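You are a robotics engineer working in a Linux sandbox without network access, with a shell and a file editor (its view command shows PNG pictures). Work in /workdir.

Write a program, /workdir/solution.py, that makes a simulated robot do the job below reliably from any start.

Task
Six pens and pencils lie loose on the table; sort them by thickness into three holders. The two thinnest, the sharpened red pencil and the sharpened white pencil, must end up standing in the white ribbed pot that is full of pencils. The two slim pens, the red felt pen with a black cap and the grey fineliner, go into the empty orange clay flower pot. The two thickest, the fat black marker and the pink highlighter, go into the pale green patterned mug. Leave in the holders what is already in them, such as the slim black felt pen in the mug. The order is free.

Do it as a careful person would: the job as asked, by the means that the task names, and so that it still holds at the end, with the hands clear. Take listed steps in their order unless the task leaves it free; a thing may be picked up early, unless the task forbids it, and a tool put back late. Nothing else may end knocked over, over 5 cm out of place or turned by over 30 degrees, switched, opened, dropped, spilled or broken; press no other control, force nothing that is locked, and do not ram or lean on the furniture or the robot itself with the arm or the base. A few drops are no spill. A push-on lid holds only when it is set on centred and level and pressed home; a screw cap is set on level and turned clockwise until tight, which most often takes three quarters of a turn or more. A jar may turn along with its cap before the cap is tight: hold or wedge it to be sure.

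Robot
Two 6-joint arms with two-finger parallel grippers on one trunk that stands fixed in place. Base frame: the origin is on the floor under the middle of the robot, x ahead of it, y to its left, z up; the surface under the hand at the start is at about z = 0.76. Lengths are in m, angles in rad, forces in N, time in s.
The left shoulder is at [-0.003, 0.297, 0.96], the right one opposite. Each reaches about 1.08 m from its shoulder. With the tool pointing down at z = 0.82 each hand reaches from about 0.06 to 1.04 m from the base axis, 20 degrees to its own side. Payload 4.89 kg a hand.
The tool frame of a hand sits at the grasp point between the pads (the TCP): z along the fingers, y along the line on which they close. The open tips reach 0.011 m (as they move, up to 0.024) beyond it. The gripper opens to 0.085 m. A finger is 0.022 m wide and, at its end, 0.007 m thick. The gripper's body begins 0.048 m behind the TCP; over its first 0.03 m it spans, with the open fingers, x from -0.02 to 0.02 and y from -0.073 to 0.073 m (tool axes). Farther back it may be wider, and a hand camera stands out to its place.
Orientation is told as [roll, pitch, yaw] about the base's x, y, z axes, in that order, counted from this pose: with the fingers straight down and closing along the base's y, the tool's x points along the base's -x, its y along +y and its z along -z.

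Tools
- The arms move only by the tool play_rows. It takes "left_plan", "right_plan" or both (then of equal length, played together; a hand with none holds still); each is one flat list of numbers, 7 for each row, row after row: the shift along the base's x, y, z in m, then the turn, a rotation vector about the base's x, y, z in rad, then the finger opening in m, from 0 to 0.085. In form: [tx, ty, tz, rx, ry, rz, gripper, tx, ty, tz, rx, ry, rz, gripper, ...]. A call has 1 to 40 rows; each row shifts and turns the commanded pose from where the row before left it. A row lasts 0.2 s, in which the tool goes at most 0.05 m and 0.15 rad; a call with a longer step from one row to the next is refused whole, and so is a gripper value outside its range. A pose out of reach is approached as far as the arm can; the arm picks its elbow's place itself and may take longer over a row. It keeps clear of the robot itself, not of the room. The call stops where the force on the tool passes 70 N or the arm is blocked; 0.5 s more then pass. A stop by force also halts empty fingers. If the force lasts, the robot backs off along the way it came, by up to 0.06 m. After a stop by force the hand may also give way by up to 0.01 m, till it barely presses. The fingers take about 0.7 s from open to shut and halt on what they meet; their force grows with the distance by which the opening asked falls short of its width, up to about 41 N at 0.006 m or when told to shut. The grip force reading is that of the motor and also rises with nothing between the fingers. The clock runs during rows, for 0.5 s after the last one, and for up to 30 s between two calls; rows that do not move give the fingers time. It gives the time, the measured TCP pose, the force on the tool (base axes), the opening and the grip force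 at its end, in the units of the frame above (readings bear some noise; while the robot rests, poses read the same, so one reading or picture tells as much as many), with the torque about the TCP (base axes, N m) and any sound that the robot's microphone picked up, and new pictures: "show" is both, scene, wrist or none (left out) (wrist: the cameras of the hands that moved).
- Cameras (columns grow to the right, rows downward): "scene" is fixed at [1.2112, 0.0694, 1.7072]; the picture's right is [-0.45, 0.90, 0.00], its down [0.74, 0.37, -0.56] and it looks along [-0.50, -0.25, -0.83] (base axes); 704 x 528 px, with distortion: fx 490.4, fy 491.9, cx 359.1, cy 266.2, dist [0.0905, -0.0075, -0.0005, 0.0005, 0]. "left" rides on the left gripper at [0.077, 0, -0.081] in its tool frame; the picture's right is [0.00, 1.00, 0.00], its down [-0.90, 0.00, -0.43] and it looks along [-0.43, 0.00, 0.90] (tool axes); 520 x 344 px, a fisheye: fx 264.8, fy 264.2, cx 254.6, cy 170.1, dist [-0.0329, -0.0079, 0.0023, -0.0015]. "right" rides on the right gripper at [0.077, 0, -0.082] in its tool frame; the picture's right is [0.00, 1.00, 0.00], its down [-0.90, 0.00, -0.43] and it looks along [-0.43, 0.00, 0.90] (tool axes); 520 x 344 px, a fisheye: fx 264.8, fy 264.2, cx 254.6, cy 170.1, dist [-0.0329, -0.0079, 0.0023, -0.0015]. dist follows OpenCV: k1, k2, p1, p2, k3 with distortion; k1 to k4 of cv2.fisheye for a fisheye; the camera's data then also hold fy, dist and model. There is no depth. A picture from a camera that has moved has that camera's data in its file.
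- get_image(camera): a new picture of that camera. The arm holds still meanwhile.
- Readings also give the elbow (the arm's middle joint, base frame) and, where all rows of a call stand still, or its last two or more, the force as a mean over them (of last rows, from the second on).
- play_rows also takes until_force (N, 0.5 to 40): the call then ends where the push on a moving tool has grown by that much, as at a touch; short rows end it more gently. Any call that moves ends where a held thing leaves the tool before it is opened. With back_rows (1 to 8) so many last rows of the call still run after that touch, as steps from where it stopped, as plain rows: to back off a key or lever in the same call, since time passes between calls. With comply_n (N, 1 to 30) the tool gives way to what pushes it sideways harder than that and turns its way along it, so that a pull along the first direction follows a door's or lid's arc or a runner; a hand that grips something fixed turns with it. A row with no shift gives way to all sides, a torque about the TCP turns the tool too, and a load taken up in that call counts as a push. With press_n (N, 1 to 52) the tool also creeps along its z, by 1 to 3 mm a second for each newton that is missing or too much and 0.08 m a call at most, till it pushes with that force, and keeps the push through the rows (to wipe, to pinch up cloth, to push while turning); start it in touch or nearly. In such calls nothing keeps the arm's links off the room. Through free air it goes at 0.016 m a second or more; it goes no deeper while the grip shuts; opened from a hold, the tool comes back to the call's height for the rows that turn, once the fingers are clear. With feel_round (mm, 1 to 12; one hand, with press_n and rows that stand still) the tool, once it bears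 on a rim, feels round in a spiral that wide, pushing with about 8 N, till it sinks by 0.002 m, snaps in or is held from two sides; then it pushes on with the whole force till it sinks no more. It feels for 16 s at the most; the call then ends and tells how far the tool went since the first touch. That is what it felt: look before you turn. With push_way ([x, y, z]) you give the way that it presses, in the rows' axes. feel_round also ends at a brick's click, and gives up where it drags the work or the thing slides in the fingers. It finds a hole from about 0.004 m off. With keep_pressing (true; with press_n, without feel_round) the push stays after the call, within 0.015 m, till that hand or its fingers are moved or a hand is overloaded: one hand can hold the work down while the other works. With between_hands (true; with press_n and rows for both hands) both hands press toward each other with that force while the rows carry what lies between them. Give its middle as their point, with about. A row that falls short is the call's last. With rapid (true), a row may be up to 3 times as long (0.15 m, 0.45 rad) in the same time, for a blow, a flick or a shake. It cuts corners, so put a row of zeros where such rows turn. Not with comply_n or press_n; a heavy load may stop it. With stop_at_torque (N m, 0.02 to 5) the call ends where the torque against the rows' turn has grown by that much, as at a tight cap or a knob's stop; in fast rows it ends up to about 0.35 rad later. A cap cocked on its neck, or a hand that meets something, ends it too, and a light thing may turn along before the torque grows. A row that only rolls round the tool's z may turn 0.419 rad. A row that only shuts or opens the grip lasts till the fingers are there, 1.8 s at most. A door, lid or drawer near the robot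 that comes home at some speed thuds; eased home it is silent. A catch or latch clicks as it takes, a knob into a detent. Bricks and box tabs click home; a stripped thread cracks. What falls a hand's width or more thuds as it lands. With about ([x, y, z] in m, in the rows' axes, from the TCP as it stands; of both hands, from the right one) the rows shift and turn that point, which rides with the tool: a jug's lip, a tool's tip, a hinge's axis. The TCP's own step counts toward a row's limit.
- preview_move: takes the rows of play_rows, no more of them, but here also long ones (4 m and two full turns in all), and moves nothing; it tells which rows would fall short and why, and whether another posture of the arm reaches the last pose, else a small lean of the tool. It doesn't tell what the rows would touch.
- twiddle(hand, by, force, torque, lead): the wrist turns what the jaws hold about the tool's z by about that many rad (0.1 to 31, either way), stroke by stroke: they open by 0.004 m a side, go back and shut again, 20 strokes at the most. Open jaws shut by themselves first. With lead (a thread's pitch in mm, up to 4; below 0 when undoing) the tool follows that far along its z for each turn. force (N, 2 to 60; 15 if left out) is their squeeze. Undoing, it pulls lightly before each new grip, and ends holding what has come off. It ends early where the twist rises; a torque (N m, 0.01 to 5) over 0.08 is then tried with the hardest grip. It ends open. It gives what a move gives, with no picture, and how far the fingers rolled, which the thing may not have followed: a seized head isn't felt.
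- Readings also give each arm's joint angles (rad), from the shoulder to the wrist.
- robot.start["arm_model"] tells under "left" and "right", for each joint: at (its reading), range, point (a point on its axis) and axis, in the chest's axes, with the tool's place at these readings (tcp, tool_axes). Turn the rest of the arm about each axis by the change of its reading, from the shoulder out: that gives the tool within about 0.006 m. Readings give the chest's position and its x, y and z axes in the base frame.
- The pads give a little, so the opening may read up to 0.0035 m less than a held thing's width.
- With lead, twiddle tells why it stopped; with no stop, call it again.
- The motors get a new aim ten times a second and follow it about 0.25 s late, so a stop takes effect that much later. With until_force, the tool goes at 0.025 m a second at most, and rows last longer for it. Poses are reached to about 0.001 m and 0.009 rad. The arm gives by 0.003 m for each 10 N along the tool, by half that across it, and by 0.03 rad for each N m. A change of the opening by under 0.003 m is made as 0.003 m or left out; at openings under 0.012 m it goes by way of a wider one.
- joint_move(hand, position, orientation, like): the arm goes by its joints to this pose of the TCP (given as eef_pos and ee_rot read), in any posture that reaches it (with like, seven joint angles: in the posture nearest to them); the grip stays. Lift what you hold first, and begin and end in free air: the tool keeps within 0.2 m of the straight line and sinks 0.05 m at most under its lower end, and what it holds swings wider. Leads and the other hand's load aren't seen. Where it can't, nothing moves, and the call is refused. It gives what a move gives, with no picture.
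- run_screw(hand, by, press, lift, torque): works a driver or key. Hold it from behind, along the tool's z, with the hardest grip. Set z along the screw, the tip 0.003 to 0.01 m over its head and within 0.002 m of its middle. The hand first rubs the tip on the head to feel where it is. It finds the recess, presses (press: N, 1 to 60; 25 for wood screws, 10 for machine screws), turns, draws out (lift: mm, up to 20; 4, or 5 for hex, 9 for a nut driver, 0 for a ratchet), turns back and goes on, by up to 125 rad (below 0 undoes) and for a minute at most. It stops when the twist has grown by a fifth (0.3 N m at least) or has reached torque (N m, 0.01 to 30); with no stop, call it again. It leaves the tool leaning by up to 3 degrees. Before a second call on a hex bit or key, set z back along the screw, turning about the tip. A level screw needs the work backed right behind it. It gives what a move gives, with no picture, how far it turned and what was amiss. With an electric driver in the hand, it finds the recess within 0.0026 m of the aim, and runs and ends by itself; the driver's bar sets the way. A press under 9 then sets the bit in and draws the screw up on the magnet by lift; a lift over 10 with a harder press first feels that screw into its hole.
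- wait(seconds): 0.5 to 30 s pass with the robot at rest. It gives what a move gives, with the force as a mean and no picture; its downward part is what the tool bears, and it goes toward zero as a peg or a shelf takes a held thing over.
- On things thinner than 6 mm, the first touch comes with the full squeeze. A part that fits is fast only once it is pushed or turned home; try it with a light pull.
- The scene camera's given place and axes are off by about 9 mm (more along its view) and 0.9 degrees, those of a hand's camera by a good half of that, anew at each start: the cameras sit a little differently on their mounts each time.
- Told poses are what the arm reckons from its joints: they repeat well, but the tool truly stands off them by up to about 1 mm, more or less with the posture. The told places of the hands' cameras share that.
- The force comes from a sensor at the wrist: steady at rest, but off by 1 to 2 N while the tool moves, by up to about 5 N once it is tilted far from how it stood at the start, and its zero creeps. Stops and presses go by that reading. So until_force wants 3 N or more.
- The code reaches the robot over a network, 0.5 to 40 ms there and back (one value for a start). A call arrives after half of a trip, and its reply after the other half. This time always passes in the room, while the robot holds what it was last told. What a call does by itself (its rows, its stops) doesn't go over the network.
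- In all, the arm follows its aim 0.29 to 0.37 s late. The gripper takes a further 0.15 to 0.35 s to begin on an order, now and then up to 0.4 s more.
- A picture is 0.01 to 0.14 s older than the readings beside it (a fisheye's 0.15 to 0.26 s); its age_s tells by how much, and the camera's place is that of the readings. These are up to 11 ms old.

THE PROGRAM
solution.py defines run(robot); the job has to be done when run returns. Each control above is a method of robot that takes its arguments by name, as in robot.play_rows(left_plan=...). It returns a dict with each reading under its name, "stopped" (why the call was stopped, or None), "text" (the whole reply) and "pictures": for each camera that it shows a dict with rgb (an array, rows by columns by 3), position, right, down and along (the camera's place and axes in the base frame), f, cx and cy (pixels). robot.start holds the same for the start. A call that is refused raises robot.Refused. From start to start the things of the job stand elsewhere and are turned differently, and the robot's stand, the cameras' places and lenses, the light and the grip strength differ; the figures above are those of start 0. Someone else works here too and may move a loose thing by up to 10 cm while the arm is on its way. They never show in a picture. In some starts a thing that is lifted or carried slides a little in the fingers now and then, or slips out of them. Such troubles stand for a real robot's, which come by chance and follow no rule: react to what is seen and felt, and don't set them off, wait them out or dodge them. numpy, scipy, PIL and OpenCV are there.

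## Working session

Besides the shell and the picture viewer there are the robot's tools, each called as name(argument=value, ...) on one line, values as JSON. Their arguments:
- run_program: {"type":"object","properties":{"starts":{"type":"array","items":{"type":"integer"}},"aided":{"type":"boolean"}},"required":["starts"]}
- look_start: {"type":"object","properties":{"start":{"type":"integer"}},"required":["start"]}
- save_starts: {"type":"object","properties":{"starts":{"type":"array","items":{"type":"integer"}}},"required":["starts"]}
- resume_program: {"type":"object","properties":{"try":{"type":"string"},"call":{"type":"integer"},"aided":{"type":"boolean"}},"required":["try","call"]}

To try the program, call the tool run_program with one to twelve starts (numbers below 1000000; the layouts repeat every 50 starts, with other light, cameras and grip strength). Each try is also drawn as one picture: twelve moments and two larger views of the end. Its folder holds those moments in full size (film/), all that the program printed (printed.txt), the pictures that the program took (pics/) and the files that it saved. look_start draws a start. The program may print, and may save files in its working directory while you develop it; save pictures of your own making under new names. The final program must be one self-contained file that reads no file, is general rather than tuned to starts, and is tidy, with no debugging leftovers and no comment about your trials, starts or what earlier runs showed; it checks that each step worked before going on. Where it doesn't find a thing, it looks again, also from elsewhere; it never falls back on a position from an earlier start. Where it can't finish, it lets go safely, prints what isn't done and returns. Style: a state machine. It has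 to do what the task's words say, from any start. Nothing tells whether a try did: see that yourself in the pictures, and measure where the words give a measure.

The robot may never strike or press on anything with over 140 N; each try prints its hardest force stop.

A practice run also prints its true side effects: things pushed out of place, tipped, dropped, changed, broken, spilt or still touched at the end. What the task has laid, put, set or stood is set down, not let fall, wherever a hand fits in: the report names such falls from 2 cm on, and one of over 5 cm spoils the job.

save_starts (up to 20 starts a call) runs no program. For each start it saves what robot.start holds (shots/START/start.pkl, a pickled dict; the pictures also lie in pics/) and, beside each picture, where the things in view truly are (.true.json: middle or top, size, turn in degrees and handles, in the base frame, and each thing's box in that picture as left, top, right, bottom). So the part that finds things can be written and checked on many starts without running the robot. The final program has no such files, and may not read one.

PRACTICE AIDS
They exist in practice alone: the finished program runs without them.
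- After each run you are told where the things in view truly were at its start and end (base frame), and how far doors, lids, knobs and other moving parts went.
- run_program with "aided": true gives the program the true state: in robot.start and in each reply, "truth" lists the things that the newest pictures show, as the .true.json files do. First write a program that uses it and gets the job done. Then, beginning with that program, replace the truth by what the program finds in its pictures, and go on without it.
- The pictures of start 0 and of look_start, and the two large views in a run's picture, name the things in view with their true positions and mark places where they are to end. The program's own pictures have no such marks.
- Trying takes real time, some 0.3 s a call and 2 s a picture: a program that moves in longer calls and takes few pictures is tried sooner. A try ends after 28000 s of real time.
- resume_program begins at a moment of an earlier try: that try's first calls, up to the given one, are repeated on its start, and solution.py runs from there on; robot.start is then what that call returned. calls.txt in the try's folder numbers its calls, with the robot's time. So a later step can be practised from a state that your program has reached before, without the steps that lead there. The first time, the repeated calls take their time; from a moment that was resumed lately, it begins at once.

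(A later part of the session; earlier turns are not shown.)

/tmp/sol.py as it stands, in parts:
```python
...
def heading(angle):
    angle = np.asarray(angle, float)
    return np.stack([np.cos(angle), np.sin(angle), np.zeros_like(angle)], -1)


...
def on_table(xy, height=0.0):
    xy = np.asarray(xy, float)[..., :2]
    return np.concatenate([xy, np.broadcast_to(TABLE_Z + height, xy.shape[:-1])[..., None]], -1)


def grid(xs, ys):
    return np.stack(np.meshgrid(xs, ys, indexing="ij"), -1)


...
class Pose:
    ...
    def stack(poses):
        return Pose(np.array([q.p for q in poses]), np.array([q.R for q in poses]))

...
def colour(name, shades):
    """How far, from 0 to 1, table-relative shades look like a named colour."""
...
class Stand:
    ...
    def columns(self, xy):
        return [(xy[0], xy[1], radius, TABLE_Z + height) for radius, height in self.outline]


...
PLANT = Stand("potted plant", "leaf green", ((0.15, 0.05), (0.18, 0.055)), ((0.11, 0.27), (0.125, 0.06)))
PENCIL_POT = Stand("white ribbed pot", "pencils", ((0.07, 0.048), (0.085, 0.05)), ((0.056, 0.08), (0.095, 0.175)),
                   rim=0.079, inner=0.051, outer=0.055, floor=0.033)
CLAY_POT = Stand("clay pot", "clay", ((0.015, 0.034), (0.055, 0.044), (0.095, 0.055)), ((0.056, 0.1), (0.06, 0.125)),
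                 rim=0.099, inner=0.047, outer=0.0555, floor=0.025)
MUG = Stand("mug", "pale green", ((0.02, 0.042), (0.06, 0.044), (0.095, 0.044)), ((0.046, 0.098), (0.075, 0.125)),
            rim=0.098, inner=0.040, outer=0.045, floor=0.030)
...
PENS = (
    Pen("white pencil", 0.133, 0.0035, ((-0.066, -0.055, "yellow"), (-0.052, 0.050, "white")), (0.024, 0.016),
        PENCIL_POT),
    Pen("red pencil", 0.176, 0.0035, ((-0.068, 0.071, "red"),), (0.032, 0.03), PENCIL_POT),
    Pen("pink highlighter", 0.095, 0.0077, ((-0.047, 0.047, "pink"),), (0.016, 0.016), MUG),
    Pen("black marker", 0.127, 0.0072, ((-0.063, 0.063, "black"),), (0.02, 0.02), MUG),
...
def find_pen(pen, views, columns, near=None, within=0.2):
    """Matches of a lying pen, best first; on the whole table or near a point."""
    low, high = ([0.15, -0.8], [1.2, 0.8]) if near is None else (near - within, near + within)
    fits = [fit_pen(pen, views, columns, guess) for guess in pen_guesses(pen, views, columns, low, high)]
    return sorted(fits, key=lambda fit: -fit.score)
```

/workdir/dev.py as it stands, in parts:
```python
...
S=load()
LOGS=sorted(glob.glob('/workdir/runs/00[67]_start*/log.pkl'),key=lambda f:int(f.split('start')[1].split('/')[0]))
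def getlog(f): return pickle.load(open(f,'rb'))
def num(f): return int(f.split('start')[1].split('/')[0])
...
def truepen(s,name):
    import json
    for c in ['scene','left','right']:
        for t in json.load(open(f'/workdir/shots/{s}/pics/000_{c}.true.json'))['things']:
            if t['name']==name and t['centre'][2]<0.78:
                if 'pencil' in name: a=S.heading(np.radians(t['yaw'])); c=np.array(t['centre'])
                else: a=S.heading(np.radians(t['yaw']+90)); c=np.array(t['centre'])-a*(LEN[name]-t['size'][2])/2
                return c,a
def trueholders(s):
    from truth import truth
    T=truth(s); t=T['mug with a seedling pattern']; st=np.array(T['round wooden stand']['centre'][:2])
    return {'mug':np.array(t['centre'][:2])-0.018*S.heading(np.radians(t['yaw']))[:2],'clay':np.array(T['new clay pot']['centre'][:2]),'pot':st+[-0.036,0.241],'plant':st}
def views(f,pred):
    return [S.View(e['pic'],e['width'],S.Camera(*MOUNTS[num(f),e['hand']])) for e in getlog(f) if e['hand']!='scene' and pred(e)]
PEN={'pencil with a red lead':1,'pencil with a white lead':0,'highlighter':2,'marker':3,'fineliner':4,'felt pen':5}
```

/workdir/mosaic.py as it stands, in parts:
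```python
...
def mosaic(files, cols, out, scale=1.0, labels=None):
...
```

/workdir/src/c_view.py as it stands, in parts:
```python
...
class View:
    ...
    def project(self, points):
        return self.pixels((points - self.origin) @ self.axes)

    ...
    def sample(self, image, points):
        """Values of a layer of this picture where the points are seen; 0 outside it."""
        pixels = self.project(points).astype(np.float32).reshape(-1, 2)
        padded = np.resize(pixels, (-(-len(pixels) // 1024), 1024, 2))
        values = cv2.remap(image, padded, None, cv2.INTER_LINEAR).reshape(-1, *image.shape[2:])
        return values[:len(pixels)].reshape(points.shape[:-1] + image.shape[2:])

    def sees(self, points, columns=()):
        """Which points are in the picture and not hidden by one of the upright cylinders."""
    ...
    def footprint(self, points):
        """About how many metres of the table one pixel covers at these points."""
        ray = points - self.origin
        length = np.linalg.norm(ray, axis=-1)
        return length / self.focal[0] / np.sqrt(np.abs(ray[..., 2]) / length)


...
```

```bash
cd /workdir; cat t_stand.py; cat mosaic.py; cat truth.py; cat > t_pen.py <<'EOF'
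from dev import *
import sys
for f in LOGS:
    s=num(f); H=trueholders(s)
    cols=S.MUG.columns(H['mug'])+S.CLAY_POT.columns(H['clay'])+S.PENCIL_POT.columns(H['pot'])+S.PLANT.columns(H['plant'])
    V=views(f,lambda e:e['tag'] in('start','survey'))
    print('start',s)
    for name,i in PEN.items():
        pen=S.PENS[i]; t=time.time()
        fits=S.find_pen(pen,V,cols); dt=time.time()-t
        c,a=truepen(s,name)
        out=[]
        for g in fits:
            d=g.xy-c[:2]; h=S.heading(g.azimuth)
            out.append(f"{g.score:.2f}"+(f"[al {d@a[:2]*1e3:.0f} ac {np.cross(a,np.r_[d,0])[2]*1e3:.1f} ang {np.degrees(np.arctan2(np.cross(a,h)[2],a@h)):.1f}]" if np.linalg.norm(d)<0.05 else f"({g.xy[0]:.2f},{g.xy[1]:.2f})"))
        print(f'  {pen.name:17s} {dt:.1f}s',' '.join(out))
EOF
python t_pen.py
```

```text
from dev import *
for f in LOGS:
    V=views(f,lambda e:e['tag'] in('start','survey')); H=trueholders(num(f)); taken={}
    print(num(f))
    for st,k in [(S.PLANT,'plant'),(S.CLAY_POT,'clay'),(S.PENCIL_POT,'pot'),(S.MUG,'mug')]:
        t=time.time(); g=S.guess_stand(st,V,taken); taken[st]=g[0][1]; t=time.time()-t
        r=''
        if st.rim:
            xy,sc=S.fit_rim(st,V,g[0][1]); r='survey rim %s %.2f'%(np.round((xy-H[k])*1000),sc)
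            C=views(f,lambda e:e['tag']==k)
            for vs in [[c] for c in C]+[C]:
                xy,sc=S.fit_rim(st,vs,g[0][1]); r+=' | %s %.2f'%(np.round((xy-H[k])*1000),sc)
            r+=' wrong %.2f'%max(S.fit_rim(st,C,H[k]+d,0.02)[1] for d in [[.06,0],[-.06,0],[0,.06],[0,-.06]])
        print('  ',k,'%.1fs'%t,np.round((g[0][1]-H[k])*1000),[round(float(x[0]),2) for x in g],r)
import sys, cv2, numpy as np
def mosaic(files, cols, out, scale=1.0, labels=None):
    ims=[cv2.imread(f) if isinstance(f,str) else f for f in files]
    ims=[cv2.resize(i,None,fx=scale,fy=scale,interpolation=cv2.INTER_CUBIC if scale>1 else cv2.INTER_AREA) for i in ims]
    h=max(i.shape[0] for i in ims); w=max(i.shape[1] for i in ims)
    rows=(len(ims)+cols-1)//cols
    M=np.zeros((rows*h,cols*w,3),np.uint8)
    for k,i in enumerate(ims):
        M[(k//cols)*h:(k//cols)*h+i.shape[0],(k%cols)*w:(k%cols)*w+i.shape[1]]=i
        if labels: cv2.putText(M,str(labels[k]),((k%cols)*w+5,(k//cols)*h+20),0,0.6,(0,255,255),2)
    cv2.imwrite(out,M)
import json, pickle
def truth(s):
    T={}
    for c in ['scene','left','right']:
        for t in json.load(open(f'/workdir/shots/{s}/pics/000_{c}.true.json'))['things']:
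            T.setdefault(t['name'],t)
    return T
def start(s): return pickle.load(open(f'/workdir/shots/{s}/start.pkl','rb'))
start 2
  red pencil        4.2s 0.99[al 1 ac -1.7 ang 0.4] 0.60(0.44,0.05)
  white pencil      4.8s 0.74[al -1 ac -2.6 ang -0.9] 0.02(0.55,-0.55) 0.00(0.88,0.72) 0.00(0.47,-0.56)
  pink highlighter  4.1s 0.96[al 1 ac -0.5 ang -179.9]
  black marker      4.5s 0.87[al 2 ac 0.1 ang -0.4] 0.21(0.32,-0.57) 0.17(0.35,0.62) 0.02(0.33,-0.07)
  grey fineliner    4.0s 0.98[al 1 ac -0.2 ang -179.6] 0.11(0.31,-0.51) 0.03(0.31,-0.47) 0.00(0.18,0.46)
  red felt pen      4.2s 0.92[al 1 ac -0.3 ang 0.1]
start 3
  red pencil        4.1s 1.00[al 4 ac -0.7 ang -179.9] 0.62(0.43,0.05)
  white pencil      4.0s 0.65[al 1 ac 0.7 ang -0.3] 0.01(0.82,0.60) 0.00(0.88,0.72) 0.00(0.88,0.63)
  pink highlighter  4.1s 1.00[al 1 ac -3.0 ang 0.7]
  black marker      4.3s 0.91[al 0 ac -2.0 ang -1.1] 0.20(0.32,-0.58) 0.13(0.34,0.62) 0.04(0.97,-0.78)
  grey fineliner    4.3s 0.99[al -0 ac -1.4 ang -179.9] 0.10(0.33,-0.50) 0.08(0.31,-0.47) 0.00(0.18,0.46)
  red felt pen      3.7s 0.96[al 0 ac -0.6 ang 0.0]
start 4
  red pencil        3.9s 1.00[al -1 ac -0.6 ang 0.5] 0.63(0.40,0.05) 0.63(0.43,0.05)
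  white pencil      4.0s 0.94[al 1 ac -0.5 ang -0.1] 0.12(1.15,-0.57) 0.07(1.13,-0.60) 0.00(0.88,0.72)
  pink highlighter  3.5s 0.99[al 1 ac 1.4 ang 0.4]
  black marker      3.8s 0.92[al -0 ac 2.1 ang -0.4] 0.25(0.35,0.62) 0.14(0.99,-0.77) 0.05(0.33,-0.07)
  grey fineliner    3.7s 0.99[al -0 ac 1.0 ang 0.5] 0.16(0.33,-0.49) 0.04(0.31,-0.48) 0.00(0.17,0.48)
  red felt pen      3.4s 0.95[al -2 ac 1.0 ang 0.4]
start 7
  red pencil        3.9s 1.00[al -1 ac 1.4 ang 0.3] 0.62(0.43,0.05)
  white pencil      4.3s 0.85[al -1 ac -2.2 ang 0.7] 0.01(0.82,0.61) 0.00(0.88,0.72) 0.00(0.88,0.63)
  pink highlighter  3.4s 0.96[al -2 ac -1.4 ang -179.4]
  black marker      4.1s 0.78[al -1 ac -1.0 ang 180.0] 0.26(0.32,-0.50) 0.19(0.32,-0.56) 0.16(0.35,0.63)
  grey fineliner    4.1s 0.09(0.31,-0.47) 0.00(0.17,-0.42) 0.00(0.17,-0.45) 0.00(0.18,0.47)
  red felt pen      3.9s 0.93[al -1 ac 0.5 ang -0.1]
start 11
  red pencil        4.0s 1.00[al -1 ac 5.2 ang -0.1] 0.63(0.43,0.10) 0.01(1.03,-0.84)
  white pencil      3.9s 0.80[al -5 ac 0.2 ang 1.4] 0.09(1.15,-0.52) 0.08(1.05,-0.55) 0.03(0.90,0.68)
  pink highlighter  3.9s 0.98[al 1 ac 1.0 ang 1.0]
  black marker      4.3s 0.89[al 0 ac 0.5 ang 1.1] 0.53(0.69,-0.75) 0.24(0.35,0.68) 0.20(1.00,-0.72)
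  grey fineliner    4.3s 0.97[al 1 ac 2.7 ang -179.9] 0.30(0.74,0.71) 0.00(0.18,0.46) 0.00(0.18,-0.49)
  red felt pen      4.3s 0.90[al 2 ac 3.0 ang 0.2] 0.07[al -7 ac 42.4 ang 50.7]
start 19
  red pencil        4.0s 0.99[al 0 ac 1.8 ang -179.9] 0.62(0.39,0.00)
  white pencil      4.3s 0.83[al -3 ac -1.0 ang 0.7] 0.00(0.87,0.66) 0.00(0.88,0.58) 0.00(0.46,-0.60)
  pink highlighter  4.3s 0.95[al -2 ac -1.0 ang 179.9]
  black marker      4.6s 0.91[al -1 ac -1.3 ang -0.2] 0.15(0.35,0.58) 0.05(1.00,0.74) 0.04(0.33,-0.12)
  grey fineliner    4.4s 0.28(0.31,-0.60) 0.07(0.31,-0.54) 0.00(0.17,0.49) 0.00(0.99,0.74)
  red felt pen      4.6s 0.93[al -3 ac 0.2 ang 0.3]
start 26
  red pencil        4.5s 1.00[al 1 ac 1.1 ang -0.1] 0.62(0.40,0.05)
  white pencil      4.8s 0.90[al -1 ac -0.5 ang 0.1] 0.03(0.87,0.72) 0.01(0.88,0.63) 0.01(0.82,0.60)
  pink highlighter  4.2s 0.97[al -1 ac -2.8 ang 0.1]
  black marker      4.4s 0.86[al -1 ac -2.9 ang 0.2] 0.19(0.31,-0.58) 0.17(0.35,0.62) 0.01(0.95,-0.79)
  grey fineliner    4.5s 0.11(0.31,-0.49) 0.00(0.17,0.46) 0.00(0.17,-0.46) 0.00(0.17,-0.42)
  red felt pen      4.3s 0.95[al -2 ac -1.5 ang -0.1]
start 29
  red pencil        4.5s 0.98[al -0 ac 0.1 ang -0.1] 0.62(0.49,0.05)
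  white pencil      5.1s 0.83[al -1 ac -1.6 ang -0.2] 0.00(0.84,0.63) 0.00(0.93,0.62) 0.00(0.93,0.72)
  pink highlighter  4.8s 0.97[al 1 ac -3.0 ang 0.5]
  black marker      4.7s 0.86[al 1 ac -2.9 ang -0.5] 0.23(0.38,-0.51) 0.23(0.36,-0.56) 0.21(0.39,0.63)
  grey fineliner    4.6s 0.98[al 1 ac -1.4 ang -0.0] 0.14(0.36,-0.52) 0.08(0.36,-0.48) 0.00(0.17,-0.47)
  red felt pen      4.6s 0.95[al 0 ac -1.1 ang 0.0]
start 33
  red pencil        4.3s 0.99[al 2 ac -2.0 ang 179.7] 0.63(0.39,0.05)
  white pencil      4.3s 0.67[al -1 ac 0.6 ang -0.2] 0.05(0.87,0.51) 0.03(0.54,-0.55) 0.00(0.46,-0.56)
  pink highlighter  4.1s 0.99[al -3 ac -0.0 ang 0.0]
  black marker      4.1s 0.91[al -3 ac 0.4 ang 179.9] 0.20(0.31,-0.58) 0.16(1.00,-0.77) 0.14(0.35,0.63)
  grey fineliner    4.3s 0.99[al -2 ac 1.5 ang 0.4] 0.10(0.32,-0.50) 0.08(0.30,-0.48) 0.00(0.17,0.46)
  red felt pen      3.9s 0.95[al -2 ac 1.3 ang -0.0]
start 37
  red pencil        4.0s 1.00[al 2 ac 0.5 ang -179.3] 0.63(0.40,-0.00)
  white pencil      4.3s 0.71[al -1 ac -1.4 ang 0.4] 0.03(0.79,0.59) 0.01(0.88,0.57) 0.00(0.88,0.67)
  pink highlighter  4.1s 0.98[al 3 ac -0.3 ang 0.2]
  black marker      4.4s 0.89[al 1 ac 0.1 ang -180.0] 0.22(0.32,-0.63) 0.15(0.35,0.58) 0.02(0.33,-0.12)
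  grey fineliner    4.5s 0.99[al 1 ac -0.3 ang 180.0] 0.07(0.31,-0.52) 0.00(0.18,-0.42) 0.00(0.18,-0.45)
  red felt pen      3.9s 0.95[al -0 ac -0.5 ang 0.4]
```

```bash
cd /workdir; cat > t_x.py <<'EOF'
from dev import *
ims=[];lab=[]
for f in LOGS:
    s=num(f)
    if s not in (7,19,26,2): continue
    c,a=truepen(s,'fineliner')
    V=views(f,lambda e:e['tag'] in('start','survey') and e['hand']=='right')
    V=sorted([v for v in V if v.sees(c[None]).all()],key=lambda v:v.footprint(c))[:3]
    for v in V:
        u,w=v.project(c).astype(int); im=cv2.copyMakeBorder(v.picture['rgb'][...,::-1].copy(),100,100,100,100,cv2.BORDER_CONSTANT)
        ims.append(im[w+20:w+180,u+20:u+180]); 
        pts=c+np.linspace(-.05,.05,11)[:,None]*a
        lab.append(f"{s} {np.round(np.median(v.sample(v.shades,pts),0),2)}")
mosaic(ims,3,'v/x.png',2.5,lab)
EOF
python t_x.py
```

```text
(no output)
```

View /workdir/v/x.png

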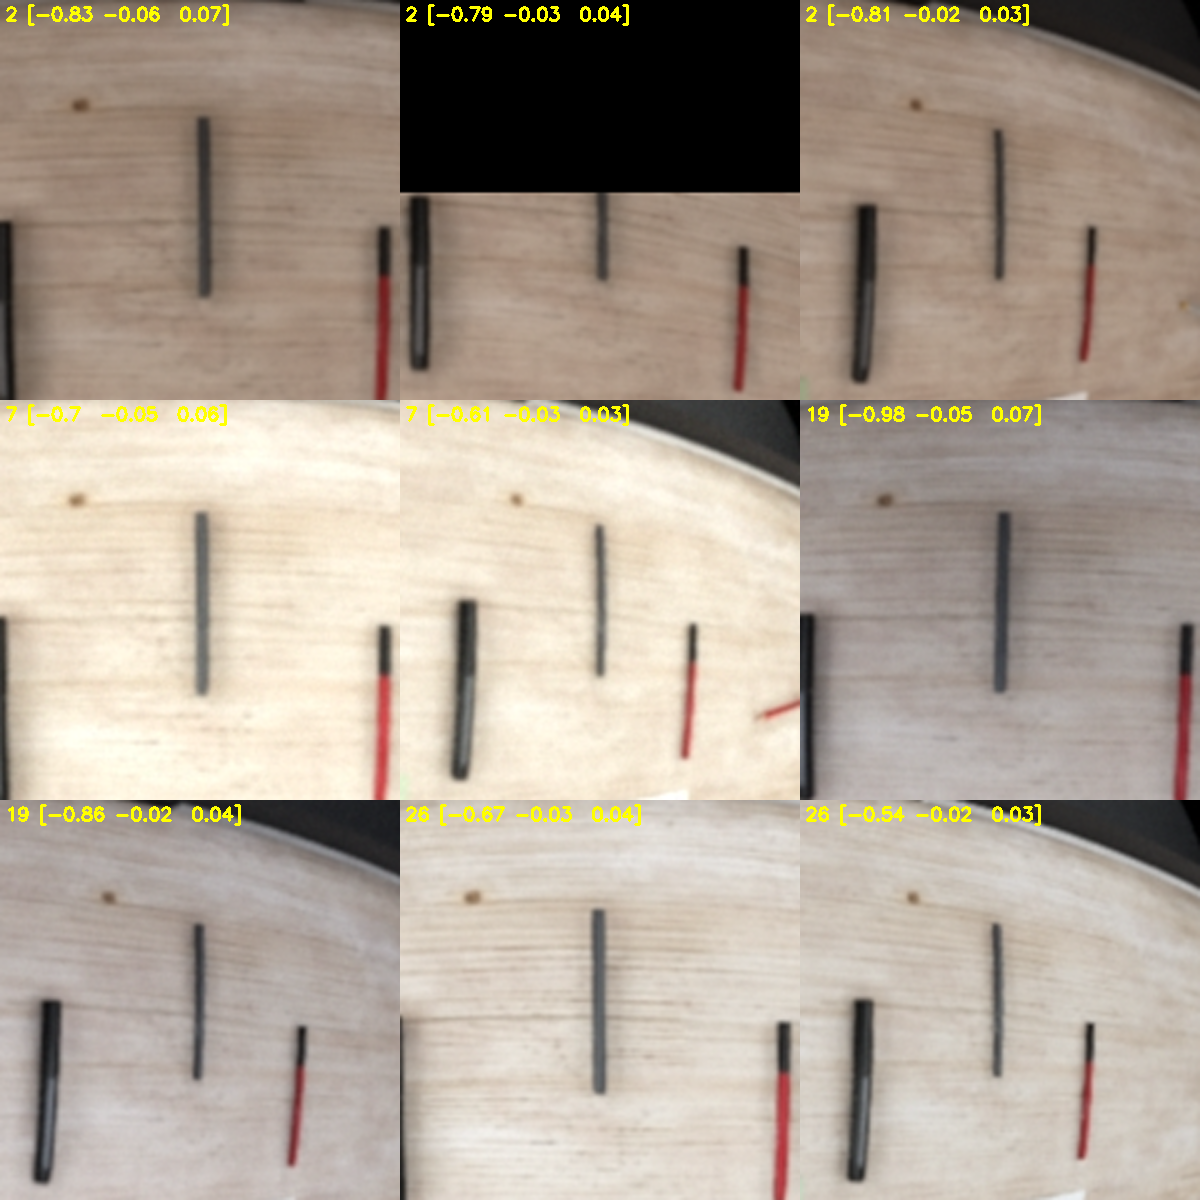

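```bash
cd /workdir; cat > t_x.py <<'EOF'
from dev import *
for f in LOGS:
    L=getlog(f); first={}
    for e in L:
        for n,t in e['truth'].items():
            c=np.array(t['centre'])
            if n in first and np.linalg.norm(c-first[n])>0.006: print(num(f),e['tag'],e['hand'],n,first[n],c); first[n]=c
            first.setdefault(n,c)
f=[f for f in LOGS if num(f)==7][0]
H=trueholders(7)
cols=S.MUG.columns(H['mug'])+S.CLAY_POT.columns(H['clay'])+S.PENCIL_POT.columns(H['pot'])+S.PLANT.columns(H['plant'])
V=views(f,lambda e:e['tag'] in('start','survey'))
pts=S.on_table(S.grid(np.arange(0.1,1.25,.002),np.arange(-.9,.9,.002)),0.004)
t=time.time()
W=np.array([v.sees(pts,cols)*v.footprint(pts)**-4*1e-12 for v in V]); print(time.time()-t)
R=np.array([v.sample(v.rgb,pts) for v in V]); SH=np.array([v.sample(v.shades,pts) for v in V]); print(time.time()-t)
k=W.argmax(0); I,J=np.indices(k.shape)
sh=SH[k,I,J]; im=np.clip(np.exp(np.stack([sh[...,0]+sh[...,2],sh[...,0],sh[...,0]+sh[...,1]],-1))*170,0,255)*(W.max(0)>0)[...,None]
cv2.imwrite('v/x.png',np.vstack([im,np.repeat(S.colour('grey',sh)[...,None]*255,3,2)]).astype(np.uint8))
EOF
python t_x.py
```

```text
Traceback (most recent call last):
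  File "/workdir/t_x.py", line 6, in <module>
    c=np.array(t['centre'])
               ~^^^^^^^^^^
KeyError: 'centre'
```

View /workdir/v/x.png

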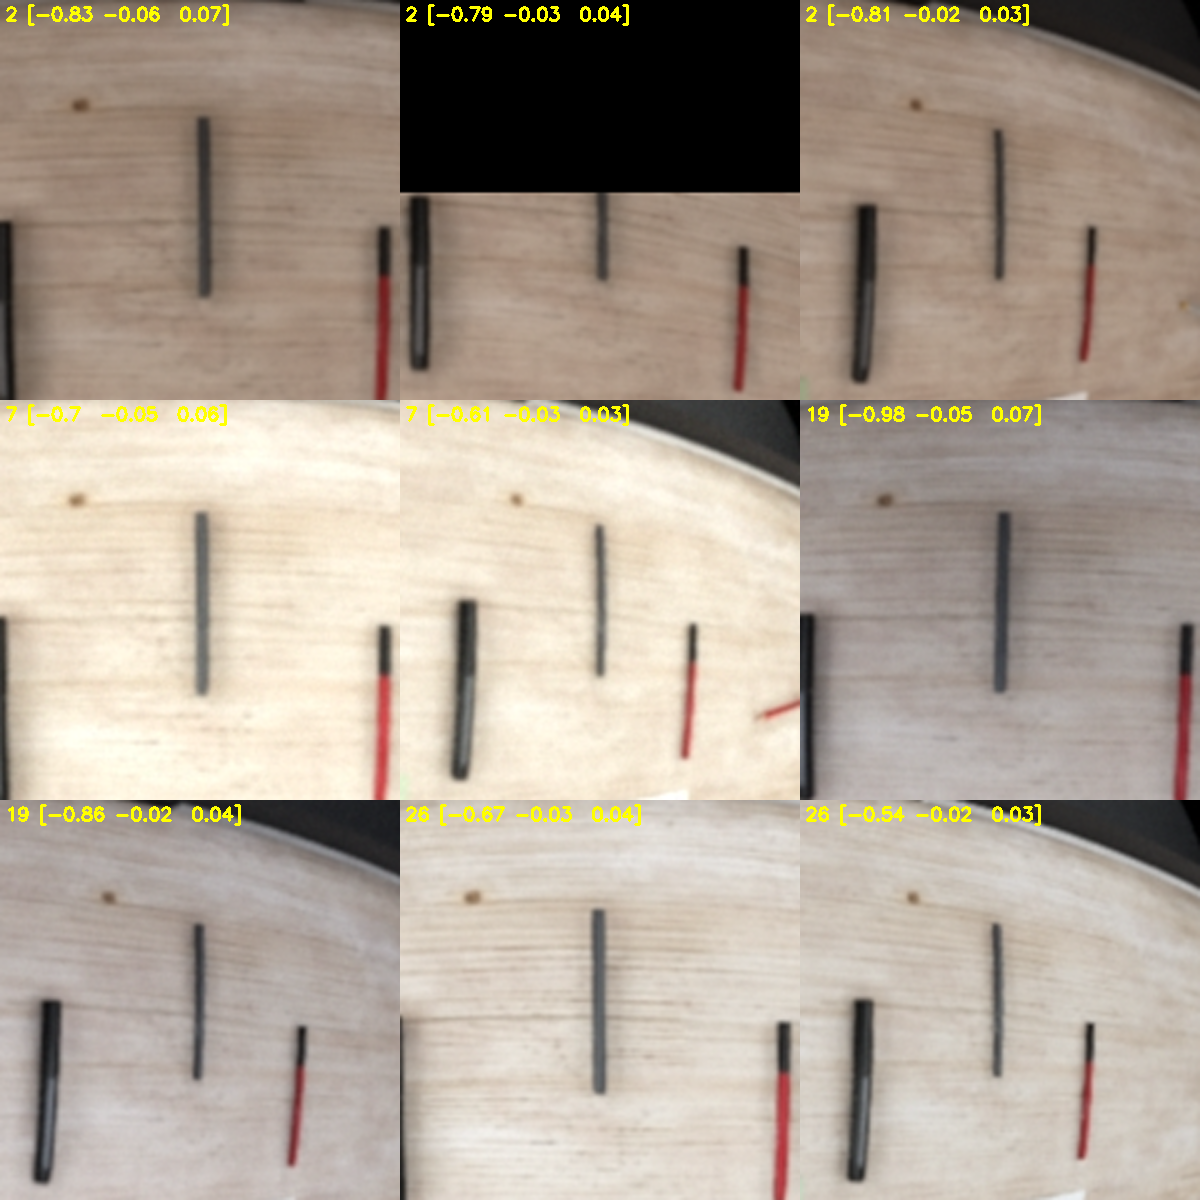

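```bash
cd /workdir; sed -i "s/            c=np.array(t\['centre'\])/            if 'centre' not in t: continue\n            c=np.array(t['centre'])/" t_x.py; python t_x.py
```

```text
2 survey right twig plant label [0.626 0.673 0.765] [0.613 0.597 0.766]
2 survey right felt pen cap [0.357 0.05  0.765] [ 0.991 -0.172  0.861]
2 survey right felt pen cap [ 0.991 -0.172  0.861] [0.357 0.05  0.765]
2 mug right felt pen [0.405 0.05  0.765] [ 0.975 -0.166  0.817]
2 mug right felt pen cap [0.357 0.05  0.765] [ 0.991 -0.172  0.861]
2 clay right felt pen [ 0.975 -0.166  0.817] [0.405 0.05  0.765]
2 clay right felt pen [0.405 0.05  0.765] [ 0.975 -0.166  0.817]
2 pre:highlighter right felt pen [ 0.975 -0.166  0.817] [0.405 0.05  0.765]
2 pre:fineliner right felt pen cap [ 0.991 -0.172  0.861] [0.357 0.05  0.765]
3 survey right twig plant label [0.626 0.673 0.765] [0.613 0.597 0.766]
3 mug right felt pen [0.405 0.05  0.765] [ 1.031 -0.146  0.817]
3 mug right felt pen cap [0.357 0.05  0.765] [ 1.042 -0.159  0.861]
3 clay right felt pen [ 1.031 -0.146  0.817] [0.405 0.05  0.765]
3 pre:marker right felt pen cap [ 1.042 -0.159  0.861] [0.357 0.05  0.765]
4 survey left felt pen [0.405 0.05  0.765] [ 0.77  -0.177  0.817]
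4 survey left felt pen [ 0.77  -0.177  0.817] [0.405 0.05  0.765]
4 survey left felt pen cap [0.357 0.05  0.765] [ 0.756 -0.168  0.861]
4 survey right felt pen [0.405 0.05  0.765] [ 0.77  -0.177  0.817]
4 survey right felt pen [ 0.77  -0.177  0.817] [0.405 0.05  0.765]
4 survey right felt pen cap [ 0.756 -0.168  0.861] [0.357 0.05  0.765]
4 mug right felt pen [0.405 0.05  0.765] [ 0.77  -0.177  0.817]
4 mug right felt pen cap [0.357 0.05  0.765] [ 0.756 -0.168  0.861]
4 pre:highlighter right felt pen [ 0.77  -0.177  0.817] [0.405 0.05  0.765]
4 pre:fineliner right felt pen cap [ 0.756 -0.168  0.861] [0.357 0.05  0.765]
7 survey left felt pen [ 0.747 -0.117  0.817] [0.405 0.05  0.765]
7 survey left felt pen [0.405 0.05  0.765] [ 0.747 -0.117  0.817]
7 survey right felt pen [ 0.747 -0.117  0.817] [0.405 0.05  0.765]
7 survey right felt pen [0.405 0.05  0.765] [ 0.747 -0.117  0.817]
7 survey right felt pen [ 0.747 -0.117  0.817] [0.405 0.05  0.765]
7 survey right felt pen cap [ 0.763 -0.11   0.861] [0.357 0.05  0.765]
7 mug right felt pen [0.405 0.05  0.765] [ 0.747 -0.117  0.817]
7 mug right felt pen cap [0.357 0.05  0.765] [ 0.763 -0.11   0.861]
7 clay right felt pen [ 0.747 -0.117  0.817] [0.405 0.05  0.765]
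7 clay right felt pen [0.405 0.05  0.765] [ 0.747 -0.117  0.817]
7 pre:highlighter right felt pen [ 0.747 -0.117  0.817] [0.405 0.05  0.765]
7 pre:marker right felt pen cap [ 0.763 -0.11   0.861] [0.357 0.05  0.765]
7 pre:felt pen right felt pen [0.405 0.05  0.765] [ 0.747 -0.117  0.817]
7 pre:felt pen right felt pen cap [0.357 0.05  0.765] [ 0.763 -0.11   0.861]
11 survey right felt pen [0.405 0.1   0.765] [ 0.853 -0.093  0.817]
11 survey right felt pen cap [0.357 0.1   0.765] [ 0.87  -0.097  0.861]
11 survey right felt pen [ 0.853 -0.093  0.817] [0.405 0.1   0.765]
11 survey right felt pen cap [ 0.87  -0.097  0.861] [0.357 0.1   0.765]
11 mug right felt pen [0.405 0.1   0.765] [ 0.853 -0.093  0.817]
11 mug right felt pen cap [0.357 0.1   0.765] [ 0.87  -0.097  0.861]
11 clay right felt pen [ 0.853 -0.093  0.817] [0.405 0.1   0.765]
11 clay right felt pen [0.405 0.1   0.765] [ 0.853 -0.093  0.817]
11 pre:highlighter right felt pen [ 0.853 -0.093  0.817] [0.405 0.1   0.765]
11 pre:fineliner right felt pen cap [ 0.87  -0.097  0.861] [0.357 0.1   0.765]
19 survey left mount board card [ 0.515 -0.36   0.761] [0.82  0.62  0.783]
19 survey left mount board card [0.82  0.62  0.783] [ 0.515 -0.36   0.761]
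19 survey left felt pen cap [ 0.867 -0.222  0.861] [0.357 0.    0.765]
19 survey left felt pen cap [0.357 0.    0.765] [ 0.867 -0.222  0.861]
19 survey right felt pen [0.405 0.    0.765] [ 0.853 -0.213  0.817]
19 survey right felt pen [ 0.853 -0.213  0.817] [0.405 0.    0.765]
19 survey right felt pen cap [ 0.867 -0.222  0.861] [0.357 0.    0.765]
19 survey right twig plant label [0.612 0.547 0.766] [0.626 0.623 0.765]
19 pre:pencil with a red lead left mount board card [ 0.515 -0.36   0.761] [0.82  0.62  0.783]
19 pre:pencil with a red lead left twig plant label [0.626 0.623 0.765] [0.612 0.547 0.766]
19 pre:pencil with a white lead left mount board card [0.82  0.62  0.783] [ 0.515 -0.36   0.761]
19 mug right felt pen [0.405 0.    0.765] [ 0.853 -0.213  0.817]
19 mug right felt pen cap [0.357 0.    0.765] [ 0.867 -0.222  0.861]
19 clay right felt pen [ 0.853 -0.213  0.817] [0.405 0.    0.765]
19 clay right felt pen [0.405 0.    0.765] [ 0.853 -0.213  0.817]
19 pre:highlighter right felt pen [ 0.853 -0.213  0.817] [0.405 0.    0.765]
19 pre:fineliner right felt pen cap [ 0.867 -0.222  0.861] [0.357 0.    0.765]
26 survey right twig plant label [0.626 0.673 0.765] [0.613 0.597 0.766]
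26 pre:pencil with a red lead left twig plant label [0.613 0.597 0.766] [0.615 0.757 0.765]
26 mug right felt pen [0.405 0.05  0.765] [ 1.055 -0.142  0.817]
26 mug right felt pen cap [0.357 0.05  0.765] [ 1.07  -0.134  0.861]
26 clay right felt pen [ 1.055 -0.142  0.817] [0.405 0.05  0.765]
26 pre:marker right felt pen cap [ 1.07  -0.134  0.861] [0.357 0.05  0.765]
29 survey right felt pen cap [0.407 0.05  0.765] [ 1.008 -0.188  0.861]
29 survey right felt pen cap [ 1.008 -0.188  0.861] [0.407 0.05  0.765]
29 pre:pencil with a white lead left twig plant label [0.663 0.597 0.766] [0.676 0.673 0.765]
29 mug right felt pen [0.455 0.05  0.765] [ 1.005 -0.172  0.817]
29 mug right felt pen cap [0.407 0.05  0.765] [ 1.008 -0.188  0.861]
29 pre:highlighter right felt pen [ 1.005 -0.172  0.817] [0.455 0.05  0.765]
29 pre:fineliner right felt pen cap [ 1.008 -0.188  0.861] [0.407 0.05  0.765]
33 survey left felt pen [0.405 0.05  0.765] [ 0.723 -0.148  0.817]
33 survey left felt pen cap [ 0.712 -0.136  0.861] [0.357 0.05  0.765]
33 survey left felt pen [ 0.723 -0.148  0.817] [0.405 0.05  0.765]
33 survey left felt pen cap [0.357 0.05  0.765] [ 0.712 -0.136  0.861]
33 survey right felt pen [0.405 0.05  0.765] [ 0.723 -0.148  0.817]
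33 survey right felt pen [ 0.723 -0.148  0.817] [0.405 0.05  0.765]
33 pre:pencil with a red lead left felt pen cap [ 0.712 -0.136  0.861] [0.357 0.05  0.765]
33 pre:pencil with a white lead left felt pen cap [0.357 0.05  0.765] [ 0.712 -0.136  0.861]
33 mug right felt pen [0.405 0.05  0.765] [ 0.723 -0.148  0.817]
33 pre:highlighter right felt pen [ 0.723 -0.148  0.817] [0.405 0.05  0.765]
33 pre:fineliner right felt pen cap [ 0.712 -0.136  0.861] [0.357 0.05  0.765]
33 pre:felt pen right felt pen [0.405 0.05  0.765] [ 0.723 -0.148  0.817]
33 pre:felt pen right felt pen cap [0.357 0.05  0.765] [ 0.712 -0.136  0.861]
37 survey left mount board card [0.82  0.62  0.783] [ 0.515 -0.36   0.761]
37 pre:pencil with a red lead left twig plant label [0.626 0.623 0.765] [0.612 0.547 0.766]
37 mug right felt pen [0.405 0.    0.765] [ 0.979 -0.214  0.817]
37 mug right felt pen cap [0.357 0.    0.765] [ 0.97  -0.199  0.861]
37 clay right felt pen [ 0.979 -0.214  0.817] [0.405 0.    0.765]
37 clay right felt pen [0.405 0.    0.765] [ 0.979 -0.214  0.817]
37 pre:highlighter right felt pen [ 0.979 -0.214  0.817] [0.405 0.    0.765]
37 pre:fineliner right felt pen cap [ 0.97  -0.199  0.861] [0.357 0.    0.765]
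4.1722283363342285
5.028284072875977
```

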